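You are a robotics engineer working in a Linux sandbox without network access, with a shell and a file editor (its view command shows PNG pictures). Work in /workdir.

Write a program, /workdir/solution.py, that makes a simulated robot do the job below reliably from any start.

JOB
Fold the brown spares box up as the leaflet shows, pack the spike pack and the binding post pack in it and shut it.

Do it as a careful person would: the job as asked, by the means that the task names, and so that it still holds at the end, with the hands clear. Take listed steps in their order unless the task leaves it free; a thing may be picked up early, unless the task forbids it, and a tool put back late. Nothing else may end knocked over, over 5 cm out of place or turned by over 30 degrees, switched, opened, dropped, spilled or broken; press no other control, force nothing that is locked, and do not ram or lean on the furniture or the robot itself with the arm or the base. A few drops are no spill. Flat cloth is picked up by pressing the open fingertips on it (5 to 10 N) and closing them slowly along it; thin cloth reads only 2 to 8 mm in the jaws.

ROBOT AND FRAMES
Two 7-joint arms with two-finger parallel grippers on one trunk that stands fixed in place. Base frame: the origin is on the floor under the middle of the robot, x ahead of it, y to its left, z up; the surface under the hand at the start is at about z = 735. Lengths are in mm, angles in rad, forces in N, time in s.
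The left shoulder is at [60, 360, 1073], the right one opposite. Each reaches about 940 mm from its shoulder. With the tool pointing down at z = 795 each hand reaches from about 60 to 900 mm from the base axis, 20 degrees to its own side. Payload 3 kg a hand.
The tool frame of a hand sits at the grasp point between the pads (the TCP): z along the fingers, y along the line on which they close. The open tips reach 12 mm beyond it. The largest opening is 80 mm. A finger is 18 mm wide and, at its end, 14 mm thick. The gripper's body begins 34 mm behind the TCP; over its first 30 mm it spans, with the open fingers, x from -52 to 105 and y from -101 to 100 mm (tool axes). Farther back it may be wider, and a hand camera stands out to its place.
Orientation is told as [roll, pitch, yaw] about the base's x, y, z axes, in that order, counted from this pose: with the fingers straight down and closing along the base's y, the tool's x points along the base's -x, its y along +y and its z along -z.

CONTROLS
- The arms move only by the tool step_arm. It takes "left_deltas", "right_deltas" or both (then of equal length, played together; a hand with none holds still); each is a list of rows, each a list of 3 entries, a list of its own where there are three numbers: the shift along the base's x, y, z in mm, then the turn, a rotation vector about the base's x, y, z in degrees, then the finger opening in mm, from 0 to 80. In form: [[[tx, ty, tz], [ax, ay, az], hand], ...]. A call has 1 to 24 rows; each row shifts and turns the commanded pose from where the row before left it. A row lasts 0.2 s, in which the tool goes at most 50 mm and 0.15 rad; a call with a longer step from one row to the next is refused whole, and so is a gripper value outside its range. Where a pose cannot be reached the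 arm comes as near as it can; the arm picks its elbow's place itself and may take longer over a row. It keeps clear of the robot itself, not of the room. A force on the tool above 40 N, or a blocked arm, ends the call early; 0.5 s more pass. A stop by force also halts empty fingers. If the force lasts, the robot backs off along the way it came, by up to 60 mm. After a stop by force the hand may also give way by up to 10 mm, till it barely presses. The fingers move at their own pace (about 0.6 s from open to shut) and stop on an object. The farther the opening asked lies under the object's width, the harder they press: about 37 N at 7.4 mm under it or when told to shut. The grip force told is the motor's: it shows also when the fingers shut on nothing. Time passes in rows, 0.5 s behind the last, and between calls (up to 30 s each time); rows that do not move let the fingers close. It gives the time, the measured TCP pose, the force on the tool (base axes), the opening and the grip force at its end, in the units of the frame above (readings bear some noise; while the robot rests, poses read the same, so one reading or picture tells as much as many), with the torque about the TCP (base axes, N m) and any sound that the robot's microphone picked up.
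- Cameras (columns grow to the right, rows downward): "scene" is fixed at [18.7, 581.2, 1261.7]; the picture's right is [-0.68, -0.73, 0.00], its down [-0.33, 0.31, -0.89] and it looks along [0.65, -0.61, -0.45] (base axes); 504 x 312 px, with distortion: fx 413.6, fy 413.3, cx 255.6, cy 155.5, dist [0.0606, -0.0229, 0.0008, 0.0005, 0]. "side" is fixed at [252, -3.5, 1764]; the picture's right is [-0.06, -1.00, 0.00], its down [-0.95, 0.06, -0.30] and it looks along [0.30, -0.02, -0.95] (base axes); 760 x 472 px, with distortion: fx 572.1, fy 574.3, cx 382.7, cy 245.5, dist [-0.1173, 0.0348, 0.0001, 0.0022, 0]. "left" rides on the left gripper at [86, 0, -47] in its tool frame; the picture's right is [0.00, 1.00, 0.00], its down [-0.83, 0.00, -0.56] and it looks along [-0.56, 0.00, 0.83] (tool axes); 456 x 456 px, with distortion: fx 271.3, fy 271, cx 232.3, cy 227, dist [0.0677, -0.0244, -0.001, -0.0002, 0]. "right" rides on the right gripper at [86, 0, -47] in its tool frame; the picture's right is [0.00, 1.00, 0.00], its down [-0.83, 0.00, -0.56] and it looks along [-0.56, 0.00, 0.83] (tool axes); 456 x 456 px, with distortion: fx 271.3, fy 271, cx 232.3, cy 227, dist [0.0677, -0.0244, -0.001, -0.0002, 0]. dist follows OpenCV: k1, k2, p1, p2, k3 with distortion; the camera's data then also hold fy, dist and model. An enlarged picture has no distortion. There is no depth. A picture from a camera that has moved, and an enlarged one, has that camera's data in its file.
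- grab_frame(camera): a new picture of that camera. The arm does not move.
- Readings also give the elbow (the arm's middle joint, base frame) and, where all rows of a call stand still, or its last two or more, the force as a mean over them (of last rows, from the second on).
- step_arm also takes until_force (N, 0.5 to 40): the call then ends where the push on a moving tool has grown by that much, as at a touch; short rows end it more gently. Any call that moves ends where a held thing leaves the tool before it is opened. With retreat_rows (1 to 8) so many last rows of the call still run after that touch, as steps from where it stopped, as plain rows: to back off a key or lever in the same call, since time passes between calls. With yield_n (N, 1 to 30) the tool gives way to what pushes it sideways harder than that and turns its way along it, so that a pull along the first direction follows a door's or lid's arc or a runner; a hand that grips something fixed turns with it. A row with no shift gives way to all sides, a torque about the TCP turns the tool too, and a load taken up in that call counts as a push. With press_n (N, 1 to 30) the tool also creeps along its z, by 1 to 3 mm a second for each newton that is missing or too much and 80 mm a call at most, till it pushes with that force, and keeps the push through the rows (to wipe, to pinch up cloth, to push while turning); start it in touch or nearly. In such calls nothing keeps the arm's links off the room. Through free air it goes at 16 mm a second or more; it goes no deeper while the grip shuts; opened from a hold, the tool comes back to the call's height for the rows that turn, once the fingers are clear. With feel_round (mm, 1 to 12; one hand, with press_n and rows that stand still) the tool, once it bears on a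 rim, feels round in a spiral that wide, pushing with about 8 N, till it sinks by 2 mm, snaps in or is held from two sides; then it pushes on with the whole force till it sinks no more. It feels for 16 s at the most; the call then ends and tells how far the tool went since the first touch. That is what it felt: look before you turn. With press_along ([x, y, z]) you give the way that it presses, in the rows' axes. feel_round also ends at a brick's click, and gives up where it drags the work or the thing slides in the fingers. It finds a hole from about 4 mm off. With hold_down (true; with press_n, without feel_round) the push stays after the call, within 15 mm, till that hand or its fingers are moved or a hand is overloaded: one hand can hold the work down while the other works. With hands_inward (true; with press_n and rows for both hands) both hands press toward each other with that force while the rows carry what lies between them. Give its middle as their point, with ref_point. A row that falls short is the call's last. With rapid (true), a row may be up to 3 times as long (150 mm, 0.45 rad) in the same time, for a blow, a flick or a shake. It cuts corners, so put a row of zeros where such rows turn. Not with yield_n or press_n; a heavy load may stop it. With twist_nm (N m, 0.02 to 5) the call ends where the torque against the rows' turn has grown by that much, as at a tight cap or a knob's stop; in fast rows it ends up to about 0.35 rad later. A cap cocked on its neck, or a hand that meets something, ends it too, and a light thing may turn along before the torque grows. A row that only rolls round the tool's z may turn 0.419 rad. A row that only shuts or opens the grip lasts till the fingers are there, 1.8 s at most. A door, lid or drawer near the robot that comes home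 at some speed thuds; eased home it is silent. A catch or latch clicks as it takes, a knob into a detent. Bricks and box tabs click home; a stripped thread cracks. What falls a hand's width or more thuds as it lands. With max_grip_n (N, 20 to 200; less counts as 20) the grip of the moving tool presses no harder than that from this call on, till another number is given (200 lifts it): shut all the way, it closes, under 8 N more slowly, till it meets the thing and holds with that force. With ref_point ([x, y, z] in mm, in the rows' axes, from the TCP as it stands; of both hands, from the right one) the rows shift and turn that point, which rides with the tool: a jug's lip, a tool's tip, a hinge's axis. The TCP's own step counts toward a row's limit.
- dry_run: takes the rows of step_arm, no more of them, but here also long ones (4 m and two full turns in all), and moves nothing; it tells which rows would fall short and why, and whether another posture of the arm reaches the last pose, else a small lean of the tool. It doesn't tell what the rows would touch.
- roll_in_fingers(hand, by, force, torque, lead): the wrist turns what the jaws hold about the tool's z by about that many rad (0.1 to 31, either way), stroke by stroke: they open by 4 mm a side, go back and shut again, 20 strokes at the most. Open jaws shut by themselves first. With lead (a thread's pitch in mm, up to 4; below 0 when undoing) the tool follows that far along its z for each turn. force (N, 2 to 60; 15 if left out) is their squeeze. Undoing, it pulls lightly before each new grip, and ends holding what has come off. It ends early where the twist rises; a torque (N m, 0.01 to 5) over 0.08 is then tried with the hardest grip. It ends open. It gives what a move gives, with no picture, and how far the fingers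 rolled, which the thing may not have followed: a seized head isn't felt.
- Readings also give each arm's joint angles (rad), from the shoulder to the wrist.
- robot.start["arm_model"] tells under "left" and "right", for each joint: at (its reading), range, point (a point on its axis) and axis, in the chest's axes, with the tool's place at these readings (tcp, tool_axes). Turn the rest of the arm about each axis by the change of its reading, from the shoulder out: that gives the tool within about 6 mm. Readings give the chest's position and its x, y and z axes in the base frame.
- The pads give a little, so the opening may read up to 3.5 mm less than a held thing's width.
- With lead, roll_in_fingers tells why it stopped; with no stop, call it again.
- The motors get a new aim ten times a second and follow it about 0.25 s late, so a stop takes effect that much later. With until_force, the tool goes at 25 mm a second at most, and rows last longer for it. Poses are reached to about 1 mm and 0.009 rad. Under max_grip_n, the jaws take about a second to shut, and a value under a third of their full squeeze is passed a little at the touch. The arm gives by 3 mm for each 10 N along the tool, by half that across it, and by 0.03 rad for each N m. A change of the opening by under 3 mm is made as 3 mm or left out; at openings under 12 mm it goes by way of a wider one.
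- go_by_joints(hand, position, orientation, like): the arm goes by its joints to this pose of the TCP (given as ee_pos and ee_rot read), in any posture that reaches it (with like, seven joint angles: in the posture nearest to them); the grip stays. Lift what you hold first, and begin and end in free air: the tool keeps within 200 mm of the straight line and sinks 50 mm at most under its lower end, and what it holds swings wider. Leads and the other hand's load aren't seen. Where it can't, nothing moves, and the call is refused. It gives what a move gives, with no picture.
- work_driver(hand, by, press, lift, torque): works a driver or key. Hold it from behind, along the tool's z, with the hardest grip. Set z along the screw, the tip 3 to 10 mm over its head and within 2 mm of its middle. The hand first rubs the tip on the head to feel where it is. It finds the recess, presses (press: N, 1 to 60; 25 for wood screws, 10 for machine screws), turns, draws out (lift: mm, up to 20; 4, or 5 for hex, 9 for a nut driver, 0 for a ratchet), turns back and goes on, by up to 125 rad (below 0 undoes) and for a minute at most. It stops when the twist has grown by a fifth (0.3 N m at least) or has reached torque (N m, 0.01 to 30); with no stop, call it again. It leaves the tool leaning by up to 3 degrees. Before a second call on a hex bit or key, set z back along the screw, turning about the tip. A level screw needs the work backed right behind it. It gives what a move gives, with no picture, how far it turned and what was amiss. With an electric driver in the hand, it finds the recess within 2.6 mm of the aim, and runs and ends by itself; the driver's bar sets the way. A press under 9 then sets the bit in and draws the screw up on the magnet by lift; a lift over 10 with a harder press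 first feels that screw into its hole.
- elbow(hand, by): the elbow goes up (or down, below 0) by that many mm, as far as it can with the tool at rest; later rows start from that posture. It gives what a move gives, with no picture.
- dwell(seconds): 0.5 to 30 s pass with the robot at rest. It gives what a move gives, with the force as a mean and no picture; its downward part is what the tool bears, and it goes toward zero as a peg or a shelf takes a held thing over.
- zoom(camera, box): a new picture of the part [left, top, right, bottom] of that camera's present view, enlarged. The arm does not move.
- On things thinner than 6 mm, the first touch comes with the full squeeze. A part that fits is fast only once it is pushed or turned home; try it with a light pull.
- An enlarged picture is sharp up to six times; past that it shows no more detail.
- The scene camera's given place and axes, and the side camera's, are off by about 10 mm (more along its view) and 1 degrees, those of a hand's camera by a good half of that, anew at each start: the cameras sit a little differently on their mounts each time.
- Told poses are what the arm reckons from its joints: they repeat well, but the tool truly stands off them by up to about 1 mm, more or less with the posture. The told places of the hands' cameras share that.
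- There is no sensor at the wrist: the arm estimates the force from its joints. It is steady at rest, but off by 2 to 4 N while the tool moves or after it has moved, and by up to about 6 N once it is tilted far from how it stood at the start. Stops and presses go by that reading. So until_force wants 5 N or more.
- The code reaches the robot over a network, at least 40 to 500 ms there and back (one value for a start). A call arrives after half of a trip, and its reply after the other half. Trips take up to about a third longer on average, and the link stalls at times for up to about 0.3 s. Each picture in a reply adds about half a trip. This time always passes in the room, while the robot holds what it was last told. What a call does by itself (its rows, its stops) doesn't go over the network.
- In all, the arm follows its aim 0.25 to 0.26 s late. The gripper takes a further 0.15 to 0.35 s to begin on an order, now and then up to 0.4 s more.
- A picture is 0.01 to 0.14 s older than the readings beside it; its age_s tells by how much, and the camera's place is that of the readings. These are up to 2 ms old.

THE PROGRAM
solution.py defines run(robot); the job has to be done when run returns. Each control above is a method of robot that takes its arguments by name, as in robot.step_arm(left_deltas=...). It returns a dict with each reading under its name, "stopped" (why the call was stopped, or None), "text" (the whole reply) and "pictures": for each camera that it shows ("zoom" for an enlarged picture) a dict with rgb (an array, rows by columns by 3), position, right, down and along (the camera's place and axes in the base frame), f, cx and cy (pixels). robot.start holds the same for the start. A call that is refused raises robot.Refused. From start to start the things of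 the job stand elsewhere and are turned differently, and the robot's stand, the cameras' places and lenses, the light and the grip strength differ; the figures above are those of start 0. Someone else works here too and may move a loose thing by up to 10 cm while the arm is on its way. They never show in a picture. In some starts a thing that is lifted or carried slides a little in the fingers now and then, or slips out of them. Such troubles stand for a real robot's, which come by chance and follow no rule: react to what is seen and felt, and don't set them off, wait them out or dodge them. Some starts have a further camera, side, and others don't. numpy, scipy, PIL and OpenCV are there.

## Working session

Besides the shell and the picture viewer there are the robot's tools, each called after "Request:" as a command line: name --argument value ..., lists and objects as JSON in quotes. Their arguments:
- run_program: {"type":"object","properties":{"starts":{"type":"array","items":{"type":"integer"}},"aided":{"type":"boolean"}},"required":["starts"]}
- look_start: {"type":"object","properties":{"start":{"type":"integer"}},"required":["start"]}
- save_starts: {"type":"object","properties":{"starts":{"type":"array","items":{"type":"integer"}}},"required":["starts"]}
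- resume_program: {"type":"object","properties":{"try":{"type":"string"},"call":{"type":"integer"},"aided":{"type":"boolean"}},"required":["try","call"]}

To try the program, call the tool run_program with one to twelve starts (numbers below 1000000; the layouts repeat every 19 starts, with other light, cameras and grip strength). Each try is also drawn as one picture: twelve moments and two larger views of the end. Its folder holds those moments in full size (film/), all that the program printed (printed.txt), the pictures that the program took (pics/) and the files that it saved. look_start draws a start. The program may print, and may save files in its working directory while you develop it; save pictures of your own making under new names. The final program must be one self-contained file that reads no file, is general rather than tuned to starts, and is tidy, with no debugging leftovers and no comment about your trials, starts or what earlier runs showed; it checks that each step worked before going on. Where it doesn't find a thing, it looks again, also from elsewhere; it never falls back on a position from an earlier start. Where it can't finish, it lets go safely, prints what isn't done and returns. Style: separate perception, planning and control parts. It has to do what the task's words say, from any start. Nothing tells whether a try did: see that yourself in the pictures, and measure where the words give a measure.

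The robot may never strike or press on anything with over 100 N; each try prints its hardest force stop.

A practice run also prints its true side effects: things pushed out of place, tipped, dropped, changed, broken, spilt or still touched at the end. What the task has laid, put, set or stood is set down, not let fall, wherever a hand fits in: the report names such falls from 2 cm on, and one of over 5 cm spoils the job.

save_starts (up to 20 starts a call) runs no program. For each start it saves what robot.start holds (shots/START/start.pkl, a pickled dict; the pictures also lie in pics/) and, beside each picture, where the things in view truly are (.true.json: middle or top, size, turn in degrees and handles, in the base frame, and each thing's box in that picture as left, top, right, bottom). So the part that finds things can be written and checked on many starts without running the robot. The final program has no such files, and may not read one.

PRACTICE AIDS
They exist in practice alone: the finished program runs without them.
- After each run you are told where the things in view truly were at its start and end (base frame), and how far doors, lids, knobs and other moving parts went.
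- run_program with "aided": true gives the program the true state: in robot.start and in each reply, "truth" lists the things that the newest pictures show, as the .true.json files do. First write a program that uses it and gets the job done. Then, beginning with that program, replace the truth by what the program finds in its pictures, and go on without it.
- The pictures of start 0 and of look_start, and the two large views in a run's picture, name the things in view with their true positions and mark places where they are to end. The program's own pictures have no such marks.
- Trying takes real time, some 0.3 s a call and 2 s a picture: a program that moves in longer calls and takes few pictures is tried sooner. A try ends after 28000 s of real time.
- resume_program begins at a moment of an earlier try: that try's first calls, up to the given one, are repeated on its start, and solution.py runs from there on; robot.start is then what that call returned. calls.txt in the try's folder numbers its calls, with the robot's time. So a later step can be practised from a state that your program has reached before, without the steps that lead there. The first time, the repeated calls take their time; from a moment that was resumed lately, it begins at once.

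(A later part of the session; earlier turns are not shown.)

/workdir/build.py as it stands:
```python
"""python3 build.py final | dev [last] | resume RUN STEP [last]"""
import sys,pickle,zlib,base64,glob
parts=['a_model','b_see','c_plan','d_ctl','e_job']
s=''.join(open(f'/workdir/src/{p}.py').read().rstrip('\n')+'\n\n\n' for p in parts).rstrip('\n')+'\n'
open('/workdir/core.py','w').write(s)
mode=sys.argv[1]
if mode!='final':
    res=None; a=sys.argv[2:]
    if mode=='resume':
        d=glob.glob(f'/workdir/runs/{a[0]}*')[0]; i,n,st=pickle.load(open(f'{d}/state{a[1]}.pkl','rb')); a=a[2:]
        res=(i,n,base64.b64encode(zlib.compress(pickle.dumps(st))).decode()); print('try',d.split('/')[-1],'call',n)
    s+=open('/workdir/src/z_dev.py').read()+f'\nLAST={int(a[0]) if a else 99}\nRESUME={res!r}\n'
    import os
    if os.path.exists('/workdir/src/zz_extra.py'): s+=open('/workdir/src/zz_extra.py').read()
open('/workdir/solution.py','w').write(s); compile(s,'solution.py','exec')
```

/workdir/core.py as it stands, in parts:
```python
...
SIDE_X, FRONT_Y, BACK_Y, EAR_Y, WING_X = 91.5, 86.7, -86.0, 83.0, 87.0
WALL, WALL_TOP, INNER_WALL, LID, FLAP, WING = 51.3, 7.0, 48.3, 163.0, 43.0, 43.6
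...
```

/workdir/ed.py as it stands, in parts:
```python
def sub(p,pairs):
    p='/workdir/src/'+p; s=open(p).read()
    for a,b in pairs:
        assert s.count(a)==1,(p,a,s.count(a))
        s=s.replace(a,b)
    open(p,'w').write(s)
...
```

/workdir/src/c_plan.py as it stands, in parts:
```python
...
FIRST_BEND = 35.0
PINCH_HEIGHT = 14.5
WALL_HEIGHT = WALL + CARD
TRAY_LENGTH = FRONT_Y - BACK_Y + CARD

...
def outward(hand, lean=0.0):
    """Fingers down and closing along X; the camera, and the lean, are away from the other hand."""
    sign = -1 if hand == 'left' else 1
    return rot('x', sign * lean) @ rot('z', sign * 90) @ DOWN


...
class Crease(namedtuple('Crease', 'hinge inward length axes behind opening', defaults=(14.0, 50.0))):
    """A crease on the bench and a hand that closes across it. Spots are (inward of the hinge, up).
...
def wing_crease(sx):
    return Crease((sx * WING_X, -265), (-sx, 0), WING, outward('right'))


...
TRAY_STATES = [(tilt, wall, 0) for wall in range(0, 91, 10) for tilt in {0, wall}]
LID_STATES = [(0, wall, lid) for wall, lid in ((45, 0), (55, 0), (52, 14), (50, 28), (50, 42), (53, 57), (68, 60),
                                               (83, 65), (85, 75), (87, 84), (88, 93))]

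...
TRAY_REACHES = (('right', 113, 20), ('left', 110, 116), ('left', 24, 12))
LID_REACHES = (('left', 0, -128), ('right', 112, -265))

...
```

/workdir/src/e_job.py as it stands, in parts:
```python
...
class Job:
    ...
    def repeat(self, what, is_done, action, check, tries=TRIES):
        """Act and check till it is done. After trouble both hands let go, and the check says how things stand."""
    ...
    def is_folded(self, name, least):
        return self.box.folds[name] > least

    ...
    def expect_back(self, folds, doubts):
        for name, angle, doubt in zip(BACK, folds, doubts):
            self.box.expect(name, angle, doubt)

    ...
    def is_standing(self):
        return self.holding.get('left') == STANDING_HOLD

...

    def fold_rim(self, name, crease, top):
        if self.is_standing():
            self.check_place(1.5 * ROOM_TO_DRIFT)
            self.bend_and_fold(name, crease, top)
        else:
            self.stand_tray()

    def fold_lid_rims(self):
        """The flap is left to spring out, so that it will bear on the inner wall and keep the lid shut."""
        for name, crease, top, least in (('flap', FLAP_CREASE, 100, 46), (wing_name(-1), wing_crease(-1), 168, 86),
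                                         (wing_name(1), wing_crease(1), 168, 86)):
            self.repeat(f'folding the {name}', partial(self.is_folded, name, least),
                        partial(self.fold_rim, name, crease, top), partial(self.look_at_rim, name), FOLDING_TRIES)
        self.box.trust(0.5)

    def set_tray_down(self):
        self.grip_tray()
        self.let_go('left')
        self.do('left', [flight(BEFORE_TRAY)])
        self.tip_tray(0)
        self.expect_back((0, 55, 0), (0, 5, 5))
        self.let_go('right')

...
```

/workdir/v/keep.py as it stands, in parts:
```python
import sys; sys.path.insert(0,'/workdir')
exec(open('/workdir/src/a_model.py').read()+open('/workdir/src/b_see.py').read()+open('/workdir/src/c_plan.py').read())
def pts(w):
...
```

```bash
cd /workdir && cat src/b_see.py
```

```text
# ======================================================================== perception

MAP_CELL = 4.0
MAP_X = np.arange(200.0, 1000.0, MAP_CELL)
MAP_Y = np.arange(-720.0, 620.0, MAP_CELL)


def hand_solids(opening, with_camera):
    """Boxes that cover a hand and its wrist, in the tool frame."""
    half = opening / 2
    solids = [cuboid((-33, 33), (-103, 103), (-115, -33)), cuboid((-54, -24), (-22, 22), (-80, -41)),
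              cuboid((-62, 62), (-62, 62), (-330, -115))]
    for sign in (1, -1):
        solids += [cuboid((-12, 12), (sign * (half - 2), sign * (half + 18)), (-8, TIP + 2)),
                   cuboid((-13, 13), (sign * (half - 2), sign * (half + 30)), (-35, -8))]
    return solids + ([cuboid((30, 108), (-24, 24), (-115, -31))] if with_camera else [])


class Camera:
    """What is learned about a hand camera: the error of its mount, the colour of grey in it and how warm card looks."""

    def __init__(self):
        self.mount = np.zeros(6)
        self.cast = None
        self.card_tone = 0.55

    def learn_cast(self, views):
        """The bench is the least warm of the large plain areas."""
        tones = np.vstack([view.tones[view.clear & (view.rgb[..., 1] > 50)] for view in views])
        plain = tones[np.abs(tones[:, 1]) < 0.3]
        self.cast = np.percentile(plain, 8, axis=0)
        for _ in range(3):
            self.cast = np.median(plain[np.abs(plain[:, 1] - self.cast[1]) < 0.06], axis=0)

    def learn_colours(self, views, box_solids):
        self.learn_cast(views)
        tones = np.concatenate([view.tones[view.clear & view.draw(box_solids), 1] for view in views])
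        if len(tones):
            self.card_tone = float(np.clip(np.median(tones) - self.cast[1], 0.4, 0.65))
        for view in views:
            view.classify()


class View:
    """One picture of a hand camera, freed of distortion and split into colours."""

    def __init__(self, camera, picture, robot_solids):
        self.camera = camera
        self.focal = vec(picture['f'], picture.get('fy', picture['f']))
        self.centre = vec(picture['cx'], picture['cy'])
        self.told_position = np.asarray(picture['position'], float)
        self.told_axes = np.column_stack([picture['right'], picture['down'], picture['along']])
        self.shape = picture['rgb'].shape[:2]
        matrix = vec((self.focal[0], 0, self.centre[0]), (0, self.focal[1], self.centre[1]), (0, 0, 1))
        maps = cv2.initUndistortRectifyMap(matrix, np.asarray(picture.get('dist', np.zeros(5)), float), None,
                                           matrix, self.shape[::-1], cv2.CV_32FC1)
        self.rgb = cv2.remap(picture['rgb'].astype(np.float32), *maps, cv2.INTER_LINEAR)
        logs = np.log(cv2.GaussianBlur(self.rgb, (0, 0), 0.7) + 4)
        self.tones = logs[..., :1] - logs[..., 1:]
        inside = (maps[0] > 1) & (maps[0] < self.shape[1] - 2) & (maps[1] > 1) & (maps[1] < self.shape[0] - 2)
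        self.clear = inside & ~self.draw(robot_solids)
        if camera.cast is None:
            camera.learn_cast([self])
        self.classify()

    def classify(self):
        redness, tone = np.moveaxis(self.tones - self.camera.cast, 2, 0)
        self.warmth = self.rgb[..., 0] - self.rgb[..., 2] * math.exp(self.camera.cast[1])
        self.card = (tone > 0.71 * self.camera.card_tone) & (redness < np.minimum(0.6 * tone + 0.1, 1.0))
        self.bench = (np.abs(tone) < 0.15) & (np.abs(redness) < 0.1) & self.clear
        self.pack = {'binding post pack': (redness > np.clip(0.7 * tone, 0.45, 1.1)) & self.clear,
                     'spike pack': (redness < -0.3) & (tone < 0.3 + redness / 2) & self.clear}

    def pose(self, mount=None):
        mount = self.camera.mount if mount is None else mount
        return (self.told_position + self.told_axes @ mount[:3],
                self.told_axes @ cv2.Rodrigues(np.radians(mount[3:]))[0])

    def local(self, points, mount=None):
        position, axes = self.pose(mount)
        return (points - position) @ axes

    def pixels(self, local):
        return self.centre + self.focal * local[..., :2] / np.maximum(local[..., 2:], 1.0)

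    def project(self, points, mount=None):
        return self.pixels(self.local(points, mount))

    def on_level(self, pixels, z):
        """Where the rays through these pixels meet a level plane."""
        position, axes = self.pose()
        rays = np.column_stack([(pixels - self.centre) / self.focal, np.ones(len(pixels))]) @ axes.T
        return position + rays * ((z - position[2]) / np.minimum(rays[:, 2:], -1e-3))

    def draw(self, solids, near=8.0):
        """The pixels that these convex solids cover."""
        mask = np.zeros(self.shape, np.uint8)
        for solid in solids:
            local = self.local(solid)
            front, behind = local[local[:, 2] > near], local[local[:, 2] <= near]
            if len(front) == 0:
                continue
            cuts = [a + (b - a) * (near - a[2]) / (b[2] - a[2]) for a in front for b in behind]
            pixels = self.pixels(np.vstack([front] + cuts))
            cv2.fillConvexPoly(mask, cv2.convexHull(np.round(pixels * 16).astype(np.int32)), 1, shift=4)
        return mask > 0

    @staticmethod
    def sample(image, pixels):
        pixels = pixels.astype(np.float32)
        return cv2.remap(image.astype(np.float32), pixels[..., 0], pixels[..., 1], cv2.INTER_LINEAR)

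    def from_above(self, mask):
        """A mask laid onto the map of the bench; rows go along x."""
        cells = np.stack(np.meshgrid(MAP_X, MAP_Y, [BENCH_Z], indexing='ij'), axis=-1)[:, :, 0]
        local = self.local(cells)
        return (self.sample(mask, self.pixels(local)) > 0.5) & (local[..., 2] > 20)


Matches = namedtuple('Matches', 'view which normal pixel expected')


def match_outline(view, place, folds, reach):
    """Find the edge of the card near each point of the outline that the model shows in this view."""
    which = np.arange(len(RIM_POINT))
    axes, shifts = rim_frames(place, folds, which)
    points = turned(axes, RIM_POINT) + shifts
    sight = view.pose()[0] - points
    cut, face = turned(axes, RIM_CUT), turned(axes, RIM_FACE)
    local = view.local(points)
    pixel = view.pixels(local)
    tangent = view.project(points + turned(axes, RIM_ALONG)) - pixel
    length = np.linalg.norm(tangent, axis=1) + 1e-9
    normal = np.column_stack([tangent[:, 1], -tangent[:, 0]]) / length[:, None]
    normal *= np.sign(np.sum(normal * (view.project(points + cut + face) - pixel), axis=1))[:, None]
    on_outline = (np.sum(sight * cut, axis=1) > 0) != (np.sum(sight * face, axis=1) > 0)
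    keep = on_outline & (local[:, 2] > 30) & (length > 0.25) & np.all((pixel > 4) & (pixel < view.shape[0] - 5), axis=1)
    which, pixel, normal = which[keep], pixel[keep], normal[keep]
    if len(which) == 0:
        return Matches(view, which, normal, pixel, 0)

    def profile(image, steps):
        return view.sample(image, pixel[:, None] + normal[:, None] * np.asarray(steps, float)[:, None])

    covered = view.draw(panel_solids(place, folds))
    keep = ((profile(covered, (2, 3, 4, 5)).max(axis=1) < 0.5) & (profile(covered, (-3, -2)).min(axis=1) > 0.5)
            & (profile(view.clear, (-4, 0, 4)).min(axis=1) > 0.9))
    steps = np.arange(-reach - 3, reach + 4)
    card, warmth, clear = (profile(image, steps) for image in (view.card, view.warmth, view.clear))
    at = np.arange(3, len(steps) - 3)
    is_edge = ((card[:, at - 2] > 0.5) & (card[:, at - 3] > 0.5) & (card[:, at + 2] < 0.5) & (card[:, at + 3] < 0.5)
               & (clear[:, at + 3] > 0.9))
    drop = np.where(is_edge, warmth[:, at - 1] - warmth[:, at + 1], 0) / (1 + (steps[at] / (1.5 * reach)) ** 2)
    best = at[drop.argmax(axis=1)]
    window = np.take_along_axis(warmth, best[:, None] + np.arange(-3, 4), axis=1)
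    inner, outer = window[:, :2].mean(axis=1), window[:, -2:].mean(axis=1)
    share = np.clip((window[:, 2:5] - outer[:, None]) / np.maximum(inner - outer, 1)[:, None], -0.1, 1.1)
    offset = steps[best] + share.sum(axis=1) - 1.5
    found = keep & (drop.max(axis=1) > 0) & (inner - outer > 6)
    return Matches(view, which[found], normal[found], (pixel + normal * offset[:, None])[found], int(keep.sum()))


class BoxEstimate:
    """The place of the box and the angles of its creases, kept up to date from pictures."""

    def __init__(self):
        self.place = None
        self.folds = dict.fromkeys(PANELS, 0.0)
        self.doubt = dict.fromkeys(PANELS, 0.0)

    def solids(self):
        return list(panel_solids(self.place, self.folds))

    def expect(self, name, angle, doubt=3.0):
        self.folds[name], self.doubt[name] = angle, doubt

    def trust(self, doubt):
        """The creases folded so far have been measured and will stay much as they are."""
        self.doubt = {name: min(old, doubt) for name, old in self.doubt.items()}

    def fit(self, views, reaches=(14, 7, 4, 3), cameras=()):
        """Fit the place, the folded creases and the mounts of these cameras to the outline; tell the share that fits."""
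        loose = [name for name in PANELS if self.doubt[name] > 0]
        prior = vec(*self.place, *[self.folds[name] for name in loose], *[0] * 6 * len(cameras))
        spread = vec(30, 30, 10, *[self.doubt[name] for name in loose], *(6, 6, 8, 0.8, 0.8, 0.8) * len(cameras))
        state = np.concatenate([prior[:3 + len(loose)]] + [camera.mount for camera in cameras])

        def unpack(x):
            mounts = dict(zip(cameras, x[3 + len(loose):].reshape(-1, 6)))
            return Place(*x[:3]), {**self.folds, **dict(zip(loose, x[3:]))}, mounts

        def misses(x):
            place, folds, mounts = unpack(x)
            return np.concatenate([np.sum(m.normal * (m.view.project(rim_points(place, folds, m.which),
                                                                     mounts.get(m.view.camera)) - m.pixel), axis=1)
                                   for m in matches])

        for reach in reaches:
            matches = [match_outline(view, *unpack(state)[:2], reach) for view in views]
            if sum(len(m.which) for m in matches) < 25:
                return 0.0
            for scale in (reach / 2, reach / 4, reach / 6):
                miss = misses(state)
                slopes = np.column_stack([(misses(state + 0.01 * e) - miss) / 0.01 for e in np.eye(len(state))])
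                weighted = slopes.T / (1 + (miss / scale) ** 2)
                state = state - np.linalg.solve(weighted @ slopes + np.diag(spread ** -2.0),
                                                weighted @ miss + (state - prior) / spread ** 2)
            for camera, mount in unpack(state)[2].items():
                camera.mount = mount
        self.place, self.folds, _ = unpack(state)
        return float(np.sum(np.abs(misses(state)) < 1.2) / max(sum(m.expected for m in matches), 60))

    def search(self, views, yaws):
        """Set the place to where the model's outline best covers the card seen anywhere on the bench."""
        card = np.any([view.from_above(view.card & view.clear) for view in views], axis=0)
        other = np.any([view.from_above(~view.card & view.clear) for view in views], axis=0)
        seen = np.where(other, -1, card).astype(np.float32)
        eye = np.mean([view.pose()[0] for view in views], axis=0)
        here = self.place or Place(eye[0], eye[1], 0)
        half, best = 105, -np.inf
        for yaw in yaws:
            shape = np.zeros((2 * half + 1,) * 2, np.uint8)
            for solid in panel_solids(here._replace(yaw=yaw), self.folds):
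                shadow = eye + (solid - eye) * (eye[2] - BENCH_Z) / np.maximum(eye[2] - solid[:, 2:], 30)
                cells = (shadow - here.origin)[:, 1::-1] / MAP_CELL + half
                cv2.fillConvexPoly(shape, cv2.convexHull(np.round(cells).astype(np.int32)), 1)
            pattern = 2.0 * shape - cv2.dilate(shape, np.ones((13, 13), np.uint8))
            score = cv2.filter2D(seen, -1, pattern.astype(np.float32), borderType=cv2.BORDER_CONSTANT)
            if score.max() > best:
                best = score.max()
                i, j = np.unravel_index(score.argmax(), score.shape)
                self.place = Place(MAP_X[i], MAP_Y[j], yaw)

    def mismatch(self, views, folds):
        """How many pixels disagree with the model at these crease angles."""
        solids = list(panel_solids(self.place, {**self.folds, **folds}))
        return sum(np.count_nonzero((view.draw(solids) != view.card) & view.clear) for view in views)

    def choose(self, views, options):
        """Take that set of crease angles which explains the pictures best."""
        self.folds.update(min(options, key=lambda folds: self.mismatch(views, folds)))


Sighting = namedtuple('Sighting', 'place miss')


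def find_pack(view, name, floor=0.0):
    """Where a pack lies flat, this high over the bench, and by how many mm its outline misses; None if not seen."""
    length, width, height = PACK_SIZE[name]
    corners = cuboid((-length / 2, length / 2), (-width / 2, width / 2), (floor, floor + height))
    directions = vec(*[(cos(a), sin(a)) for a in range(0, 360, 10)]).T
    mask = cv2.morphologyEx(view.pack[name].astype(np.uint8), cv2.MORPH_OPEN, np.ones((2, 2), np.uint8), anchor=(0, 0))
    mask &= view.pack[name]
    gap = int(view.focal[0] * 16 / (view.pose()[0][2] - BENCH_Z)) | 1
    count, labels = cv2.connectedComponents(cv2.dilate(mask, np.ones((gap, gap), np.uint8)))
    found = []
    for label in range(1, count):
        pixels = np.argwhere((labels == label) & (mask > 0))[:, ::-1].astype(float)
        if len(pixels) < 80:
            continue
        reach = (pixels @ directions).max(axis=0)
        x, y, _ = view.on_level(pixels.mean(axis=0, keepdims=True), BENCH_Z + floor + height)[0]

        def misses(place):
            return (view.project(Place(*place).to_base(corners)) @ directions).max(axis=0) - reach

        fit = min((least_squares(misses, (x, y, yaw), loss='soft_l1') for yaw in (0, 45, 90, 135)),
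                  key=lambda result: result.cost)
        place = Place(*fit.x[:2], wrap(fit.x[2], 180))
        miss = np.mean(np.abs(fit.fun)) * math.dist(view.pose()[0], place.origin) / view.focal[0]
        covered = view.draw([place.to_base(corners)])
        if miss < 7.5 and np.mean(mask[covered]) > 0.35 and np.mean(view.clear[covered]) > 0.97:
            found.append(Sighting(place, float(miss)))
    return min(found, key=lambda item: item.miss, default=None)


class Bench:
    """The front edge of the bench, and the things on it that are neither the box nor a pack."""

    def __init__(self, views, box_solids):
        bare = np.any([view.from_above(view.bench) for view in views], axis=0)
        seen = np.any([view.from_above(view.clear & ~view.card) for view in views], axis=0)
        middle = np.abs(MAP_Y) < 400
        share = bare[:, middle].sum(axis=1) / np.maximum(seen[:, middle].sum(axis=1), 30)
        span = 12
        rises = [share[i:i + span].mean() - share[max(i - span, 0):i].mean() for i in range(1, len(share) - span)]
        self.edge = float(MAP_X[1 + int(np.argmax(rises))] - MAP_CELL / 2)
        covered = np.zeros_like(bare)
        for view in views:
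            known = view.draw(box_solids) | np.any(list(view.pack.values()), axis=0)
            known = cv2.dilate(known.astype(np.uint8), np.ones((21, 21), np.uint8)) > 0
            covered |= view.from_above(view.clear & ~view.bench & ~known)
        things = covered & ~bare & (MAP_X > self.edge + 20)[:, None]
        things = cv2.morphologyEx(things.astype(np.uint8), cv2.MORPH_OPEN, np.ones((4, 4), np.uint8))
        self.distance = cv2.distanceTransform(1 - things, cv2.DIST_L2, 5) * MAP_CELL

    def room(self, points):
        """How far each of these points is from the nearest thing."""
        cells = np.round((points - (MAP_X[0], MAP_Y[0])) / MAP_CELL).astype(int)
        return self.distance[tuple(np.clip(cells, 0, np.array(self.distance.shape) - 1).T)]
```

```bash
cd /workdir && ls runs | tail -5 && cut -c1-190 runs/080_start114/log.txt | sed 's/FS[=~][0-9]* NS[=~][0-9]* FF[=~][0-9]* NF[=~][0-9]* FB[=~][0-9]* NB[=~][0-9]* FW[=~][0-9]* WT[=~][0-9]* IW[=~][0-9]* //' | sed -n 1,200p
```

```text
079_start119
079_start123
079_start126
079_start25
080_start114
==== 5 fold the back wall up call 201
    [202] 424s R(-93,-58,90.6) F-0,1,0 w51 g0 | | box 592 -81 2.0
    [203] 425s R(-93,-58,91.6) F-1,0,0 w51 g0 | | box 592 -81 2.0
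    [204] 426s R(-93,-58,150.5) F1,-1,1 w51 g0 | | box 592 -81 2.0
    [205] 428s L(4,288,249.4) F-2,-1,-0 w80 g0 | | box 592 -81 2.0
    [206] 431s R(3,81,260.0) F-1,-1,2 w46 g0 | | box 592 -81 2.1
    [207] 433s R(1,82,120.1) F-1,1,1 w46 g0 | | box 592 -81 2.2
  [208] LOOK r at 591 -80 2.0 err -0.9 0.4 -0.2 q 1.00 
    [209] 434s R(-1,84,65.3) F-0,0,-0 w46 g0 | | box 592 -81 2.2
    [210] 437s R(-1,83,19.7) F-0,-1,1 w46 g0 | | box 592 -81 2.0
    [211] 439s R(-1,83,19.6) F-0,-1,1 w16 g0 | | box 592 -81 2.0
    [212] 441s R(-1,84,19.5) F-0,-1,1 w9 g23 | | box 592 -82 2.0
    [213] 442s R(-1,84,19.4) F0,0,1 w9 g24 | | box 593 -63 0.0
    [214] 448s R(1,-41,168.2) F-0,-1,2 w10 g24 | BW=68 | box 591 -74 0.8 z82 hz1.5
    [215] 450s R(0,-96,172.8) F-1,-2,7 w9 g23 | BW=88 | box 591 -72 0.7 z87 hz-0.5
    [216] 453s L(-2,-110,250.3) F-1,-1,0 w80 g0 | BW=88 | box 591 -72 0.7 z87 hz-0.5
    [217] 454s L(0,-111,188.6) F-1,-1,1 w80 g0 | BW=88 | box 591 -72 0.7 z87 hz-0.5
    [218] 457s L(-0,-110,181.2) F-1,-2,25 w80 g0 | BW=88 | box 591 -72 0.7 z87 hz-0.5
    [219] 460s R(1,-98,171.8) F-2,-2,-1 w33 g0 | BW=88 | box 591 -72 0.7 z87 hz-0.5
    [220] 462s R(0,-177,171.7) F-3,-1,-0 w33 g0 | BW=88 | box 593 -72 0.0 z87 hz-0.5
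    [221] 465s R(-3,-312,129.9) F1,-1,1 w57 g0 | BW=88 | box 592 -72 0.5 z87 hz-0.5
  [222] LOOK r at 591 -71 0.4 err -0.2 0.9 -0.1 q 0.92 0.92 BW90/88 FL1/0 TILT90
  [222] end of step at 591 -71 0.4 err -0.2 0.9 -0.1 q  BW90/88 FL1/0 TILT90
==== 6 fold the flap and the wings call 222
    [223] 467s R(-0,-320,99.5) F1,-0,-1 w57 g0 | BW=88 | box 592 -71 0.4 z87 hz-0.5
  [224] LOOK r at 591 -71 0.5 err -0.6 -0.0 0.1 q 0.94 BW90/88 FL-0/0 TILT90
    [225] 469s R(0,-320,9.5) F-0,-0,1 w57 g0 | BW=88 | box 592 -71 0.4 z87 hz-0.5
    [226] 471s R(1,-315,2.3) F-1,-2,2 w57 g0 | BW=88 | box 592 -71 0.4 z87 hz-0.5
    [227] 472s R(0,-314,1.8) F1,-8,18 w57 g0 | BW=88 | box 592 -71 0.4 z87 hz-0.5
    [228] 474s R(0,-315,1.8) F1,-10,18 w55 g15 | BW=88 | box 591 -71 0.5 z87 hz-0.5
    [229] 478s R(-0,-311,15.3) F3,-11,14 w52 g3 | BW=88 FL=33 | box 591 -71 0.5 z87 hz-0.5
    [230] 480s R(0,-322,20.9) F-0,-0,2 w51 g0 | BW=88 FL=12 | box 591 -71 0.5 z87 hz-0.5
    [231] 482s R(-0,-322,21.9) F0,0,1 w71 g0 | BW=88 FL=12 | box 591 -71 0.5 z87 hz-0.5
    [232] 483s R(0,-323,70.3) F0,-1,-1 w57 g0 | BW=88 FL=12 | box 591 -71 0.5 z87 hz-0.5
  [233] LOOK r at 591 -71 0.5 err 0.1 -0.4 -0.0 q 0.86 BW90/88 FL11/12 TILT90
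    [234] 485s R(-1,-326,17.6) F1,-0,1 w49 g0 | BW=88 FL=12 | box 591 -71 0.5 z87 hz-0.5
    [235] 490s R(0,-284,37.3) F-1,-4,2 w49 g2 | BW=88 FL=79 | box 592 -70 0.5 z87 hz-0.5
    [236] 492s R(0,-273,37.0) F1,-2,1 w49 g2 | BW=88 FL=97 | box 592 -70 0.5 z87 hz-0.5
    [237] 494s R(0,-273,37.0) F1,-2,1 w49 g2 | BW=88 FL=97 | box 592 -70 0.5 z87 hz-0.5
    [238] 502s L(-1,-111,180.8) F-2,-3,25 w80 g0 R(0,-273,37.0) F1,-2,2 w49 g1 | BW=88 FL=97 | box 592 -70 0.5 z87 hz-0.5
    [239] 505s R(1,-318,71.2) F1,0,1 w49 g0 | BW=88 FL=56 | box 592 -70 0.5 z87 hz-0.5
    [240] 506s R(0,-318,109.8) F1,-1,1 w49 g0 | BW=88 FL=56 | box 592 -70 0.5 z87 hz-0.5
    [241] 508s R(0,-322,129.8) F1,-1,0 w57 g0 | BW=88 FL=56 | box 592 -70 0.3 z87 hz-0.5
  [242] LOOK r at 592 -69 0.3 err -0.5 0.9 -0.0 q 0.98 0.98 BW90/88 FL54/56 TILT90
    [243] 511s R(-109,-264,100.7) F-1,-0,0 w57 g0 | BW=88 FL=56 | box 593 -70 0.3 z87 hz-0.5
  [244] LOOK r at 594 -68 0.2 err 0.9 1.7 -0.1 q 0.92 BW89/88 FL54/56 TILT91
    [245] 513s R(-106,-264,8.2) F-0,-1,1 w57 g0 | BW=88 FL=56 | box 593 -70 0.3 z87 hz-0.5
    [246] 515s R(-101,-263,2.2) F-3,-1,3 w57 g1 | BW=88 FL=56 | box 593 -70 0.3 z87 hz-0.5
    [247] 516s R(-101,-263,1.8) F-7,-0,16 w57 g2 | BW=88 FL=56 | box 593 -70 0.3 z87 hz-0.5
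    [248] 518s R(-102,-262,1.9) F-9,-1,17 w54 g11 | BW=88 FL=56 | box 592 -70 0.5 z87 hz-0.5
    [249] 522s R(-98,-262,15.6) F-7,-0,11 w50 g0 | BW=88 FL=56 NWG=5 | box 592 -70 0.6 z87 hz-0.5
    [250] 523s R(-110,-262,22.2) F1,1,1 w51 g0 | BW=88 FL=56 NWG=5 | box 592 -70 0.6 z87 hz-0.5
    [251] 525s R(-110,-262,22.4) F1,1,1 w71 g0 | BW=88 FL=56 NWG=5 | box 592 -70 0.6 z87 hz-0.5
    [252] 526s R(-110,-262,70.9) F-0,-1,0 w57 g0 | BW=88 FL=56 NWG=5 | box 592 -70 0.6 z87 hz-0.5
  [253] LOOK r at 593 -68 0.7 err 0.7 1.8 0.0 q 0.92 BW90/88 FL54/56 NWG6/5 TILT90
    [254] 528s R(-110,-262,109.9) F1,0,1 w57 g0 | BW=88 FL=56 NWG=5 | box 592 -70 0.6 z87 hz-0.5
    [255] 529s R(1,-308,149.7) F-0,0,0 w80 g0 | BW=88 FL=56 NWG~5 | box 592 -70 0.8 z87 hz-0.5
  [256] LOOK r at 593 -68 0.6 err 0.9 1.7 -0.2 q 0.94 0.94 BW89/88 FL54/56 NWG4/5 TILT89
    [257] 531s R(-108,-264,99.6) F1,-2,0 w60 g0 | BW=88 FL=56 NWG=5 | box 592 -70 0.6 z87 hz-0.5
  [258] LOOK r at 593 -68 0.6 err 0.2 2.0 -0.0 q 0.92 BW89/88 FL54/56 NWG6/5 TILT90
    [259] 534s R(-106,-263,9.5) F1,-0,1 w57 g0 | BW=88 FL=56 NWG=5 | box 592 -70 0.7 z87 hz-0.5
    [260] 535s R(-101,-263,1.9) F-2,0,4 w57 g1 | BW=88 FL=56 NWG=5 | box 592 -69 0.7 z87 hz-0.5
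    [261] 536s R(-101,-264,1.7) F-8,-1,19 w57 g0 | BW=88 FL=56 NWG=5 | box 592 -69 0.8 z87 hz-0.5
    [262] 538s R(-102,-264,2.0) F-9,-2,20 w54 g11 | BW=88 FL=56 NWG=8 | box 592 -69 0.8 z87 hz-0.5
    [263] 541s R(-99,-263,15.1) F-8,-0,12 w51 g1 | BW=88 FL=56 NWG=36 | box 591 -69 1.2 z87 hz-0.5
    [264] 543s R(-110,-263,20.7) F1,0,1 w51 g0 | BW=89 FL=56 NWG=14 | box 591 -69 1.2 z87 hz-0.5
    [265] 545s R(-111,-263,21.0) F1,0,1 w71 g0 | BW=89 FL=56 NWG=14 | box 592 -69 1.1 z87 hz-0.5
    [266] 546s R(-110,-264,69.4) F-0,-0,1 w57 g0 | BW=89 FL=56 NWG=14 | box 592 -69 1.1 z87 hz-0.5
  [267] LOOK r at 593 -68 1.0 err 1.1 1.0 -0.1 q 0.91 BW89/89 FL54/56 NWG15/14 TILT90
    [268] 549s R(-111,-264,18.6) F1,-0,0 w49 g0 | BW=89 FL=56 NWG=14 | box 592 -69 0.9 z87 hz-0.5
    [269] 554s R(-71,-264,36.5) F-5,1,0 w50 g2 | BW=90 LID=9 FL=56 NWG=31 | box 592 -69 0.9 z87 hz-0.5
    [270] 557s R(-105,-272,23.5) F-5,-3,1 w50 g2 | BW~90 LID=5 FL=56 NWG=31 | box 542 -45 24.1 z88 hz-0.5
    [271] 562s R(-109,-273,10.2) F-6,-3,2 w50 g2 | BW~90 LID=2 FL=56 NWG=22 | box 532 -44 27.9 z89 hz-0.5
    [272] 563s R(-109,-273,9.4) F-6,-4,2 w50 g2 | BW~90 LID=2 FL=56 NWG=21 | box 532 -43 28.1 z89 hz-0.5
    [273] 572s L(-10,-148,179.5) F0,2,24 w80 g0 R(-109,-273,9.3) F-4,-4,1 w50 g1 | BW~90 LID=2 FL=56 NWG=21 | box 531 -44 28.3 z89 hz-
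    [274] 576s R(-172,-237,71.1) F1,-0,-0 w49 g0 | BW=92 LID=2 FL~56 NWG=16 | box 530 -44 28.5 z89 hz1.5
    [275] 577s R(-172,-237,110.5) F0,-1,-1 w49 g0 | BW=92 LID=2 FL~56 NWG=16 | box 530 -44 28.5 z89 hz1.5
    [276] 579s R(-100,-326,150.5) F-0,-1,1 w80 g0 | BW=92 LID~2 FL=56 NWG=16 | box 530 -44 28.6 z89 hz1.5
  [277] LOOK r at 593 -68 1.0 err 62.6 -23.6 -27.6 q 0.19 0.19 0.23 0.27 0.27 BW89/92 FL54/56 NWG95/16 TILT90
    [278] 582s L(-10,-147,181.1) F-3,1,5 w80 g1 | BW=91 LID~2 FL=56 NWG=16 | box 530 -44 28.6 z89 hz2.5
    [279] 584s L(9,-91,248.1) F-1,-0,-0 w80 g0 | BW~91 FL=56 NWG=16 | box 534 -68 34.8 z50 hz2.5
    [280] 586s R(-123,-292,268.6) F1,-0,0 w80 g0 | BW=36 FL~56 NWG=16 | box 534 -68 34.7 z50 hz-0.5
    [281] 587s R(-156,-340,270.8) F-1,-0,1 w72 g0 | BW=36 FL~56 NWG=16 | box 534 -68 34.7 z50 hz-0.5
    [282] 588s L(9,-92,271.9) F-1,-1,-1 w80 g0 | BW=36 FL=56 NWG=16 | box 533 -68 35.0 z50 hz-0.5
    [283] 589s R(-157,-340,270.9) F-0,-0,1 w72 g0 | BW=36 FL=56 NWG=16 | box 533 -68 35.0 z50 hz-0.5
    [284] 591s L(122,74,299.7) F-1,-0,1 w80 g0 R(-74,-217,299.4) F-1,-0,-1 w80 g0 | BW=36 FL=56 NWG=16 | box 533 -68 34.9 z50 hz-0.5
  [286] LOOK lr at 593 -68 1.0 err 59.7 0.6 -33.9 q 0.05 0.09 0.06 0.13 0.15 BW89/36 FL54/56 NWG95/16 TILT90
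PRINT folding the near wing: the box is not where and how it was expected
    [287] 594s R(-156,-340,270.3) F-0,-0,-0 w72 g0 | BW~36 FL=56 NWG=16 | box 534 -68 34.8 z50 hz-0.5
    [288] 594s R(-156,-341,271.4) F-2,-1,-1 w72 g0 | BW~36 FL=56 NWG=16 | box 534 -68 34.8 z50 hz-0.5
    [289] 595s R(-156,-341,270.0) F-2,-1,-0 w72 g0 | BW~36 FL=56 NWG=16 | box 534 -68 34.8 z50 hz-0.5
    [290] 598s L(4,130,150.1) F-1,-0,2 w80 g0 | BW=36 FL=56 NWG=16 | box 533 -68 35.0 z50 hz-0.5
  [291] LOOK l at 534 -70 34.7 err 1.0 -1.7 -0.3 q 0.62 0.99 BW41/36 LID0/-1 FL54/56 NWG95/16 TILT35
    [292] 600s L(-1,288,250.1) F-1,-1,-1 w80 g0 | BW~36 FL=56 NWG=16 | box 534 -68 34.8 z50 hz-0.5
    [293] 603s R(-2,-97,310.6) F-1,-1,0 w44 g0 | BW=36 FL~56 NWG=16 | box 534 -68 34.7 z50 hz-0.5
    [294] 605s R(-2,-16,194.2) F-1,-0,1 w44 g0 | BW=36 FL~56 NWG=16 | box 534 -68 34.7 z50 hz-0.5
  [295] LOOK r at 532 -69 34.8 err -1.7 -1.2 0.2 q 0.96 BW41/36 LID0/-1 FL54/56 NWG95/16 TILT35
    [296] 607s R(-1,16,150.2) F-0,-0,0 w44 g0 | BW=36 FL~56 NWG=16 | box 534 -68 34.7 z50 hz-0.5
    [297] 609s R(-2,43,113.6) F1,-0,1 w44 g0 | BW=36 FL~56 NWG=16 | box 534 -68 34.7 z50 hz-0.5
    [298] 612s R(-2,43,113.6) F1,-0,1 w16 g0 | BW=36 FL~56 NWG=16 | box 534 -68 34.7 z50 hz-0.5
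    [299] 614s R(-1,44,113.9) F1,-1,1 w9 g23 | BW=36 FL~56 NWG=16 | box 533 -69 35.0 z50 hz-0.5
    [300] 619s R(-1,44,113.6) F0,-0,2 w9 g23 | BW=36 FL~56 NWG=16 | box 575 -67 11.1 z49 hz-0.5
    [301] 622s R(-1,44,113.5) F0,-1,2 w9 g24 | BW=36 FL~56 NWG=16 | box 594 -63 -0.2 z49 hz-0.5
    [302] 628s R(-2,-70,172.2) F-5,-2,5 w9 g23 | BW=78 FL~56 NWG=16 | box 594 -64 -0.5 z85 hz-0.5
    [303] 630s R(-1,-102,172.2) F-2,-1,4 w9 g24 | BW=89 FL~56 NWG=16 | box 594 -64 -0.5 z87 hz-0.5
    [304] 633s L(-2,-119,250.7) F-1,-1,1 w80 g0 | BW=89 FL~56 NWG=16 | box 594 -64 -0.5 z87 hz-0.5
    [305] 634s L(-1,-119,188.8) F-1,-1,0 w80 g0 | BW=89 FL~56 NWG=16 | box 594 -64 -0.5 z87 hz-0.5
    [306] 637s L(-2,-119,180.4) F-4,-3,23 w80 g0 | BW=90 FL~56 NWG=16 | box 594 -64 -0.5 z87 hz-0.5
    [307] 639s R(-3,-103,172.1) F-2,-1,1 w33 g0 | BW=90 FL~56 NWG=16 | box 594 -63 -0.2 z87 hz-0.5
    [308] 641s R(-2,-183,172.4) F-2,-2,0 w33 g0 | BW=90 FL=56 NWG~16 | box 593 -63 0.0 z87 hz-0.5
    [309] 645s R(-0,-309,149.9) F1,-0,0 w80 g0 | BW=90 FL=56 NWG~16 | box 593 -63 0.0 z87 hz-0.5
  [310] LOOK r at 594 -62 -0.2 err 1.2 0.7 -0.2 q 0.71 0.71 BW91/90 FL52/56 FWG-2/0 NWG86/16 TILT90
    [311] 647s R(108,-265,99.8) F-1,-0,-0 w59 g0 | BW=90 FL=56 NWG~16 | box 593 -63 0.1 z87 hz-0.5
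  [312] LOOK r at 594 -60 -0.1 err 1.1 2.3 -0.2 q 0.94 BW90/90 FL53/56 FWG0/0 NWG86/16 TILT91
    [313] 649s R(108,-263,9.5) F2,-1,2 w56 g0 | BW~90 FL=56 NWG~16 | box 592 -63 0.2 z87 hz-0.5
    [314] 651s R(102,-264,2.4) F3,-0,5 w56 g0 | BW=90 FL=56 NWG~16 | box 593 -63 0.1 z87 hz-0.5
    [315] 653s R(102,-263,2.1) F10,-1,19 w58 g0 | BW=90 FL=56 NWG~16 | box 593 -63 -0.1 z87 hz-0.5
    [316] 655s R(102,-263,2.1) F11,-1,17 w55 g13 | BW=90 FL=56 NWG~16 | box 593 -63 -0.1 z87 hz-0.5
    [317] 658s R(99,-264,15.5) F13,-1,17 w52 g3 | BW=90 FL=56 FWG=32 NWG~16 | box 594 -62 -0.6 z87 hz-0.5
    [318] 661s R(111,-263,20.5) F-1,0,1 w51 g0 | BW~90 FL=56 FWG=12 NWG~16 | box 593 -62 -0.5 z87 hz-0.5
    [319] 662s R(111,-264,20.8) F-2,0,1 w71 g0 | BW~90 FL=56 FWG=12 NWG~16 | box 592 -62 -0.3 z87 hz-0.5
    [320] 664s R(111,-264,69.3) F1,-0,2 w57 g0 | BW~90 FL=56 FWG=12 NWG~16 | box 592 -62 -0.3 z87 hz-0.5
  [321] LOOK r at 594 -60 -0.7 err 2.1 1.5 -0.4 q 0.92 BW90/90 FL54/56 FWG14/12 NWG86/16 TILT91
    [322] 666s R(113,-264,18.8) F0,-0,1 w49 g0 | BW~90 FL=56 FWG=12 NWG~16 | box 592 -62 -0.3 z87 hz-0.5
    [323] 671s R(76,-264,37.9) F3,0,-0 w50 g2 | BW=90 FL=56 FWG=72 NWG~16 | box 594 -61 -1.7 z87 hz-0.5
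    [324] 674s R(45,-265,26.3) F3,-1,5 w50 g2 | BW~90 FL=56 FWG=127 NWG=16 | box 594 -60 -1.7 z87 hz-0.5
    [325] 680s R(38,-265,12.4) F-2,-1,5 w49 g0 | BW~90 FL=56 FWG=159 NWG=16 | box 594 -60 -1.7 z87 hz-0.5
    [326] 681s R(38,-265,11.6) F-0,0,4 w50 g0 | BW~90 FL=56 FWG=161 NWG=16 | box 594 -60 -1.7 z87 hz-0.5
    [327] 690s L(-1,-122,180.2) F-5,-3,23 w80 g0 R(37,-265,11.1) F-1,-1,4 w49 g0 | BW~90 FL=56 FWG=162 NWG=16 | box 594 -60 -1.7 z87 hz-
    [328] 694s R(109,-264,71.2) F0,-0,2 w49 g0 | BW~90 FL=56 FWG=90 NWG~16 | box 593 -61 -1.5 z87 hz-0.5
    [329] 696s R(110,-264,110.3) F1,-1,1 w49 g0 | BW=90 FL=56 FWG=90 NWG~16 | box 594 -61 -1.6 z87 hz-0.5
    [330] 697s R(6,-310,148.5) F1,-0,2 w80 g0 | BW=91 FL=56 FWG=90 NWG~16 | box 594 -61 -1.6 z87 hz-0.5
  [331] LOOK r at 596 -61 -2.1 err 2.5 -0.5 -0.5 q 0.77 0.84 BW92/91 FL54/56 FWG91/90 NWG63/16 TILT91
  [331] end of step at 596 -61 -2.1 err 2.5 -0.5 -0.5 q  BW92/91 FL54/56 FWG91/90 NWG63/16 TILT91
==== 7 set the tray on its floor call 331
    [332] 698s R(6,-310,150.7) F1,-1,1 w80 g0 | BW=90 FL=56 FWG=90 NWG~16 | box 595 -61 -1.7 z87 hz-0.5
    [333] 702s R(-1,-343,170.4) F-1,-3,-1 w44 g0 | BW=90 FL=56 FWG~90 NWG~16 | box 595 -61 -1.6 z87 hz-0.5
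    [334] 704s R(0,-154,168.6) F-1,-2,-0 w44 g0 | BW=90 FL~56 FWG=90 NWG~16 | box 594 -61 -1.4 z87 hz-0.5
    [335] 707s R(1,-108,170.2) F-3,-2,-1 w44 g0 | BW=90 FL~56 FWG=90 NWG~16 | box 594 -61 -1.4 z87 hz-0.5
    [336] 710s R(2,-108,170.2) F-3,-2,-0 w16 g0 | BW=90 FL~56 FWG=90 NWG~16 | box 594 -61 -1.4 z87 hz-0.5
    [337] 711s R(1,-108,171.7) F-4,-4,2 w9 g24 | BW=90 FL~56 FWG=90 NWG~16 | box 594 -61 -1.4 z87 hz-0.5
    [338] 714s L(-1,-121,180.6) F-1,-2,3 w80 g0 | BW=90 FL~56 FWG=90 NWG~16 | box 594 -61 -1.4 z87 hz-0.5
    [339] 716s L(-2,-81,249.2) F-1,-1,0 w80 g0 | BW=90 FL~56 FWG=90 NWG~16 | box 595 -60 -1.4 z87 hz-0.5
    [340] 718s L(5,289,249.9) F-1,-1,1 w80 g0 | BW=90 FL~56 FWG=90 NWG~16 | box 595 -60 -1.6 z87 hz-0.5
    [341] 720s R(1,-109,171.5) F-2,-2,3 w9 g24 | BW=90 FL~56 FWG=90 NWG~16 | box 591 -59 0.2 z87 hz-0.5
    [342] 726s R(2,69,71.8) F-1,-3,0 w9 g24 | BW=37 FL~56 FWG=90 NWG~16 | box 591 -59 0.2 z26 hz-0.5
    [343] 728s R(1,84,22.9) F-1,-3,7 w9 g24 | BW=38 FL~56 FWG=90 NWG~16 | box 592 -60 0.0
    [344] 731s R(-0,85,23.2) F1,-1,0 w33 g0 | BW=38 FL~56 FWG=90 NWG~16 | box 593 -60 -0.1
    [345] 733s R(-0,85,103.6) F2,-1,1 w33 g0 | BW=38 FL~56 FWG=90 NWG~16 | box 593 -60 -0.1
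    [346] 735s R(-0,84,270.2) F1,1,1 w33 g0 | BW=38 FL~56 FWG=90 NWG~16 | box 593 -60 -0.1
    [347] 738s R(-2,-370,270.3) F0,-1,2 w72 g0 | BW=38 FL=56 FWG=90 NWG=16 | box 593 -60 0.0
    [348] 741s L(-131,109,149.4) F-1,-1,2 w80 g0 | BW~38 FL=56 FWG=90 NWG=16 | box 593 -59 -0.2
  [349] LOOK l at 594 -60 -0.4 err 1.6 -0.7 -0.2 q 0.89 0.89 BW37/38 LID0/-1 FL54/56 FWG91/90 NWG63/16 TILT0
  [349] end of step at 594 -60 -0.4 err 1.6 -0.7 -0.2 q  BW37/38 LID0/-1 FL54/56 FWG91/90 NWG63/16
```

```bash
cd /workdir && cat ed.py && python3 - <<'E'
from ed import *
sub('c_plan.py',[("Crease((sx * WING_X, -265), (-sx, 0), WING, outward('right'))","Crease((sx * WING_X, WING_Y), (-sx, 0), WING, outward('right'))"),
("PINCH_HEIGHT = 14.5\n","PINCH_HEIGHT = 14.5\nWING_Y = -212.0\n"),
("LID_REACHES = (('left', 0, -128), ('right', 112, -265))","LID_REACHES = (('left', 0, -128), ('right', 112, WING_Y))"),
("""LID_STATES = [(0, wall, lid) for wall, lid in ((45, 0), (55, 0), (52, 14), (50, 28), (50, 42), (53, 57), (68, 60),
                                               (83, 65), (85, 75), (87, 84), (88, 93))]""",
"""LID_STATES = [(0, wall, lid) for wall, lid in ((37, 0), (48, 0), (52, 14), (50, 28), (50, 42), (53, 57), (68, 60),
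                                               (83, 65), (85, 75), (87, 84), (88, 93))]"""),
])
sub('e_job.py',[("self.expect_back((0, 55, 0), (0, 5, 5))","self.expect_back((0, 37, 0), (0, 5, 5))"),
("""    def fold_rim(self, name, crease, top):""","""    def is_rim_folded(self, name, least):
        return self.is_standing() and self.is_folded(name, least)

    def fold_rim(self, name, crease, top):"""),
("""            self.repeat(f'folding the {name}', partial(self.is_folded, name, least),
                        partial(self.fold_rim""","""            self.repeat(f'folding the {name}', partial(self.is_rim_folded, name, least),
                        partial(self.fold_rim"""),
])
E
python3 build.py resume 077_start114 5
```

```text
def sub(p,pairs):
    p='/workdir/src/'+p; s=open(p).read()
    for a,b in pairs:
        assert s.count(a)==1,(p,a,s.count(a))
        s=s.replace(a,b)
    open(p,'w').write(s)
def between(p,a,b,new):
    p='/workdir/src/'+p; s=open(p).read(); i=s.index(a); j=s.index(b,i) if b else len(s); open(p,'w').write(s[:i]+new+s[j:])
try 077_start114 call 201
```

Request:
resume_program --try "077_start114" --call 201 --aided true

```text
start 114: the program ran to its end; ended at 797 s after 183 calls; force stops 1, the hardest at 40 N; side effects: none; picture: runs/081_start114/film.png
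truly, at the start (base frame, mm): brown spares box middle [650.0, -81.0, 736.0], turned 177.0 degrees; spike pack middle [758.0, 241.0, 746.0], turned 121.0 degrees; brown spares box inside top [650.0, -83.0, 738.0], turned 177.0 degrees; binding post pack middle [526.0, 225.0, 746.0], turned 145.0 degrees; oak diffuser block middle [580.0, 545.0, 760.0], turned -85.0 degrees; brown spares box right back ear middle [526.0, -186.0, 736.0], turned to 0.0 degrees (shut 90.0, open 0.0); brown spares box right lid wing middle [530.0, -297.0, 736.0], turned to 0.0 degrees (shut 90.0, open 0.0); brown spares box inner wall middle [660.0, 88.0, 736.0], turned to -0.0 degrees (shut 90.0, open 0.0); brown spares box back wall middle [643.0, -193.0, 736.0], turned to -0.0 degrees (shut 90.0, open 0.0); cherry diffuser block middle [705.0, 545.0, 775.0], turned -86.0 degrees; brown spares box right side middle [533.0, -74.0, 736.0], turned to 0.0 degrees (shut 90.0, open 0.0); brown spares box lid middle [637.0, -300.0, 736.0], turned to 0.0 degrees (shut 90.0, open 0.0); brown spares box wall top middle [658.0, 60.0, 736.0], turned to -0.0 degrees (shut 90.0, open 0.0); brown spares box right front ear middle [540.0, 38.0, 736.0], turned to -0.0 degrees (shut 90.0, open 0.0); oak diffuser block middle [580.0, 625.0, 780.0], turned -90.0 degrees; brown spares box front wall middle [656.0, 31.0, 736.0], turned to -0.0 degrees (shut 90.0, open 0.0)
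truly, at the end (base frame, mm): brown spares box middle [597.0, -37.0, 736.0], turned 177.0 degrees; spike pack middle [631.0, -18.0, 749.0], turned 88.0 degrees; brown spares box inside top [597.0, -39.0, 738.0], turned 177.0 degrees; binding post pack middle [565.0, -68.0, 749.0], turned 88.0 degrees; brown spares box wall top middle [601.0, 46.0, 788.0], turned to 88.3 degrees (shut 90.0, open 0.0); brown spares box right side middle [506.0, -33.0, 762.0], turned to 89.6 degrees (shut 90.0, open 0.0); brown spares box right lid wing middle [512.0, -37.0, 765.0], turned to 95.4 degrees (shut 90.0, open 0.0); brown spares box front wall middle [601.0, 49.0, 762.0], turned to 89.4 degrees (shut 90.0, open 0.0); brown spares box inner wall middle [601.0, 42.0, 763.0], turned to 90.9 degrees (shut 90.0, open 0.0); brown spares box lid flap middle [601.0, 38.0, 761.0], turned to 85.5 degrees (shut 90.0, open 0.0); brown spares box lid middle [597.0, -44.0, 785.0], turned to 94.3 degrees (shut 90.0, open 0.0); brown spares box back wall middle [593.0, -125.0, 762.0], turned to 87.7 degrees (shut 90.0, open 0.0); brown spares box left lid wing middle [683.0, -46.0, 765.0], turned to 93.2 degrees (shut 90.0, open 0.0); brown spares box left side middle [689.0, -42.0, 762.0], turned to 89.6 degrees (shut 90.0, open 0.0); brown spares box left back ear middle [656.0, -124.0, 762.0], turned to 89.5 degrees (shut 90.0, open 0.0); leaflet middle [885.0, -306.0, 868.0], turned -94.0 degrees
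truly, parts that move: brown spares box right back ear turns from 90 (shut) to 0 (open) degrees: 0 at the start, 0 to 90 on the way, 89.5 at the end; brown spares box right lid wing turns from 90 (shut) to 0 (open) degrees: 0 at the start, 0 to 166.1 on the way, 95.4 at the end; brown spares box inner wall turns from 90 (shut) to 0 (open) degrees: -0 at the start, -0 to 90.9 on the way, 90.9 at the end; brown spares box back wall turns from 90 (shut) to 0 (open) degrees: -0 at the start, -0.1 to 90.5 on the way, 87.7 at the end; brown spares box right side turns from 90 (shut) to 0 (open) degrees: 0 at the start, 0 to 89.6 on the way, 89.6 at the end; brown spares box lid turns from 90 (shut) to 0 (open) degrees: 0 at the start, -1.1 to 94.3 on the way, 94.3 at the end; brown spares box wall top turns from 90 (shut) to 0 (open) degrees: -0 at the start, -0 to 91.3 on the way, 88.3 at the end; brown spares box right front ear turns from 90 (shut) to 0 (open) degrees: -0 at the start, -0 to 90.9 on the way, 89.6 at the end
shutting the lid: stopped in row 14 (left hand): the force on the tool passed its limit at 40 N (the readings are from after the stop); the commanded pose is now the measured one
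DONE 793.8
```

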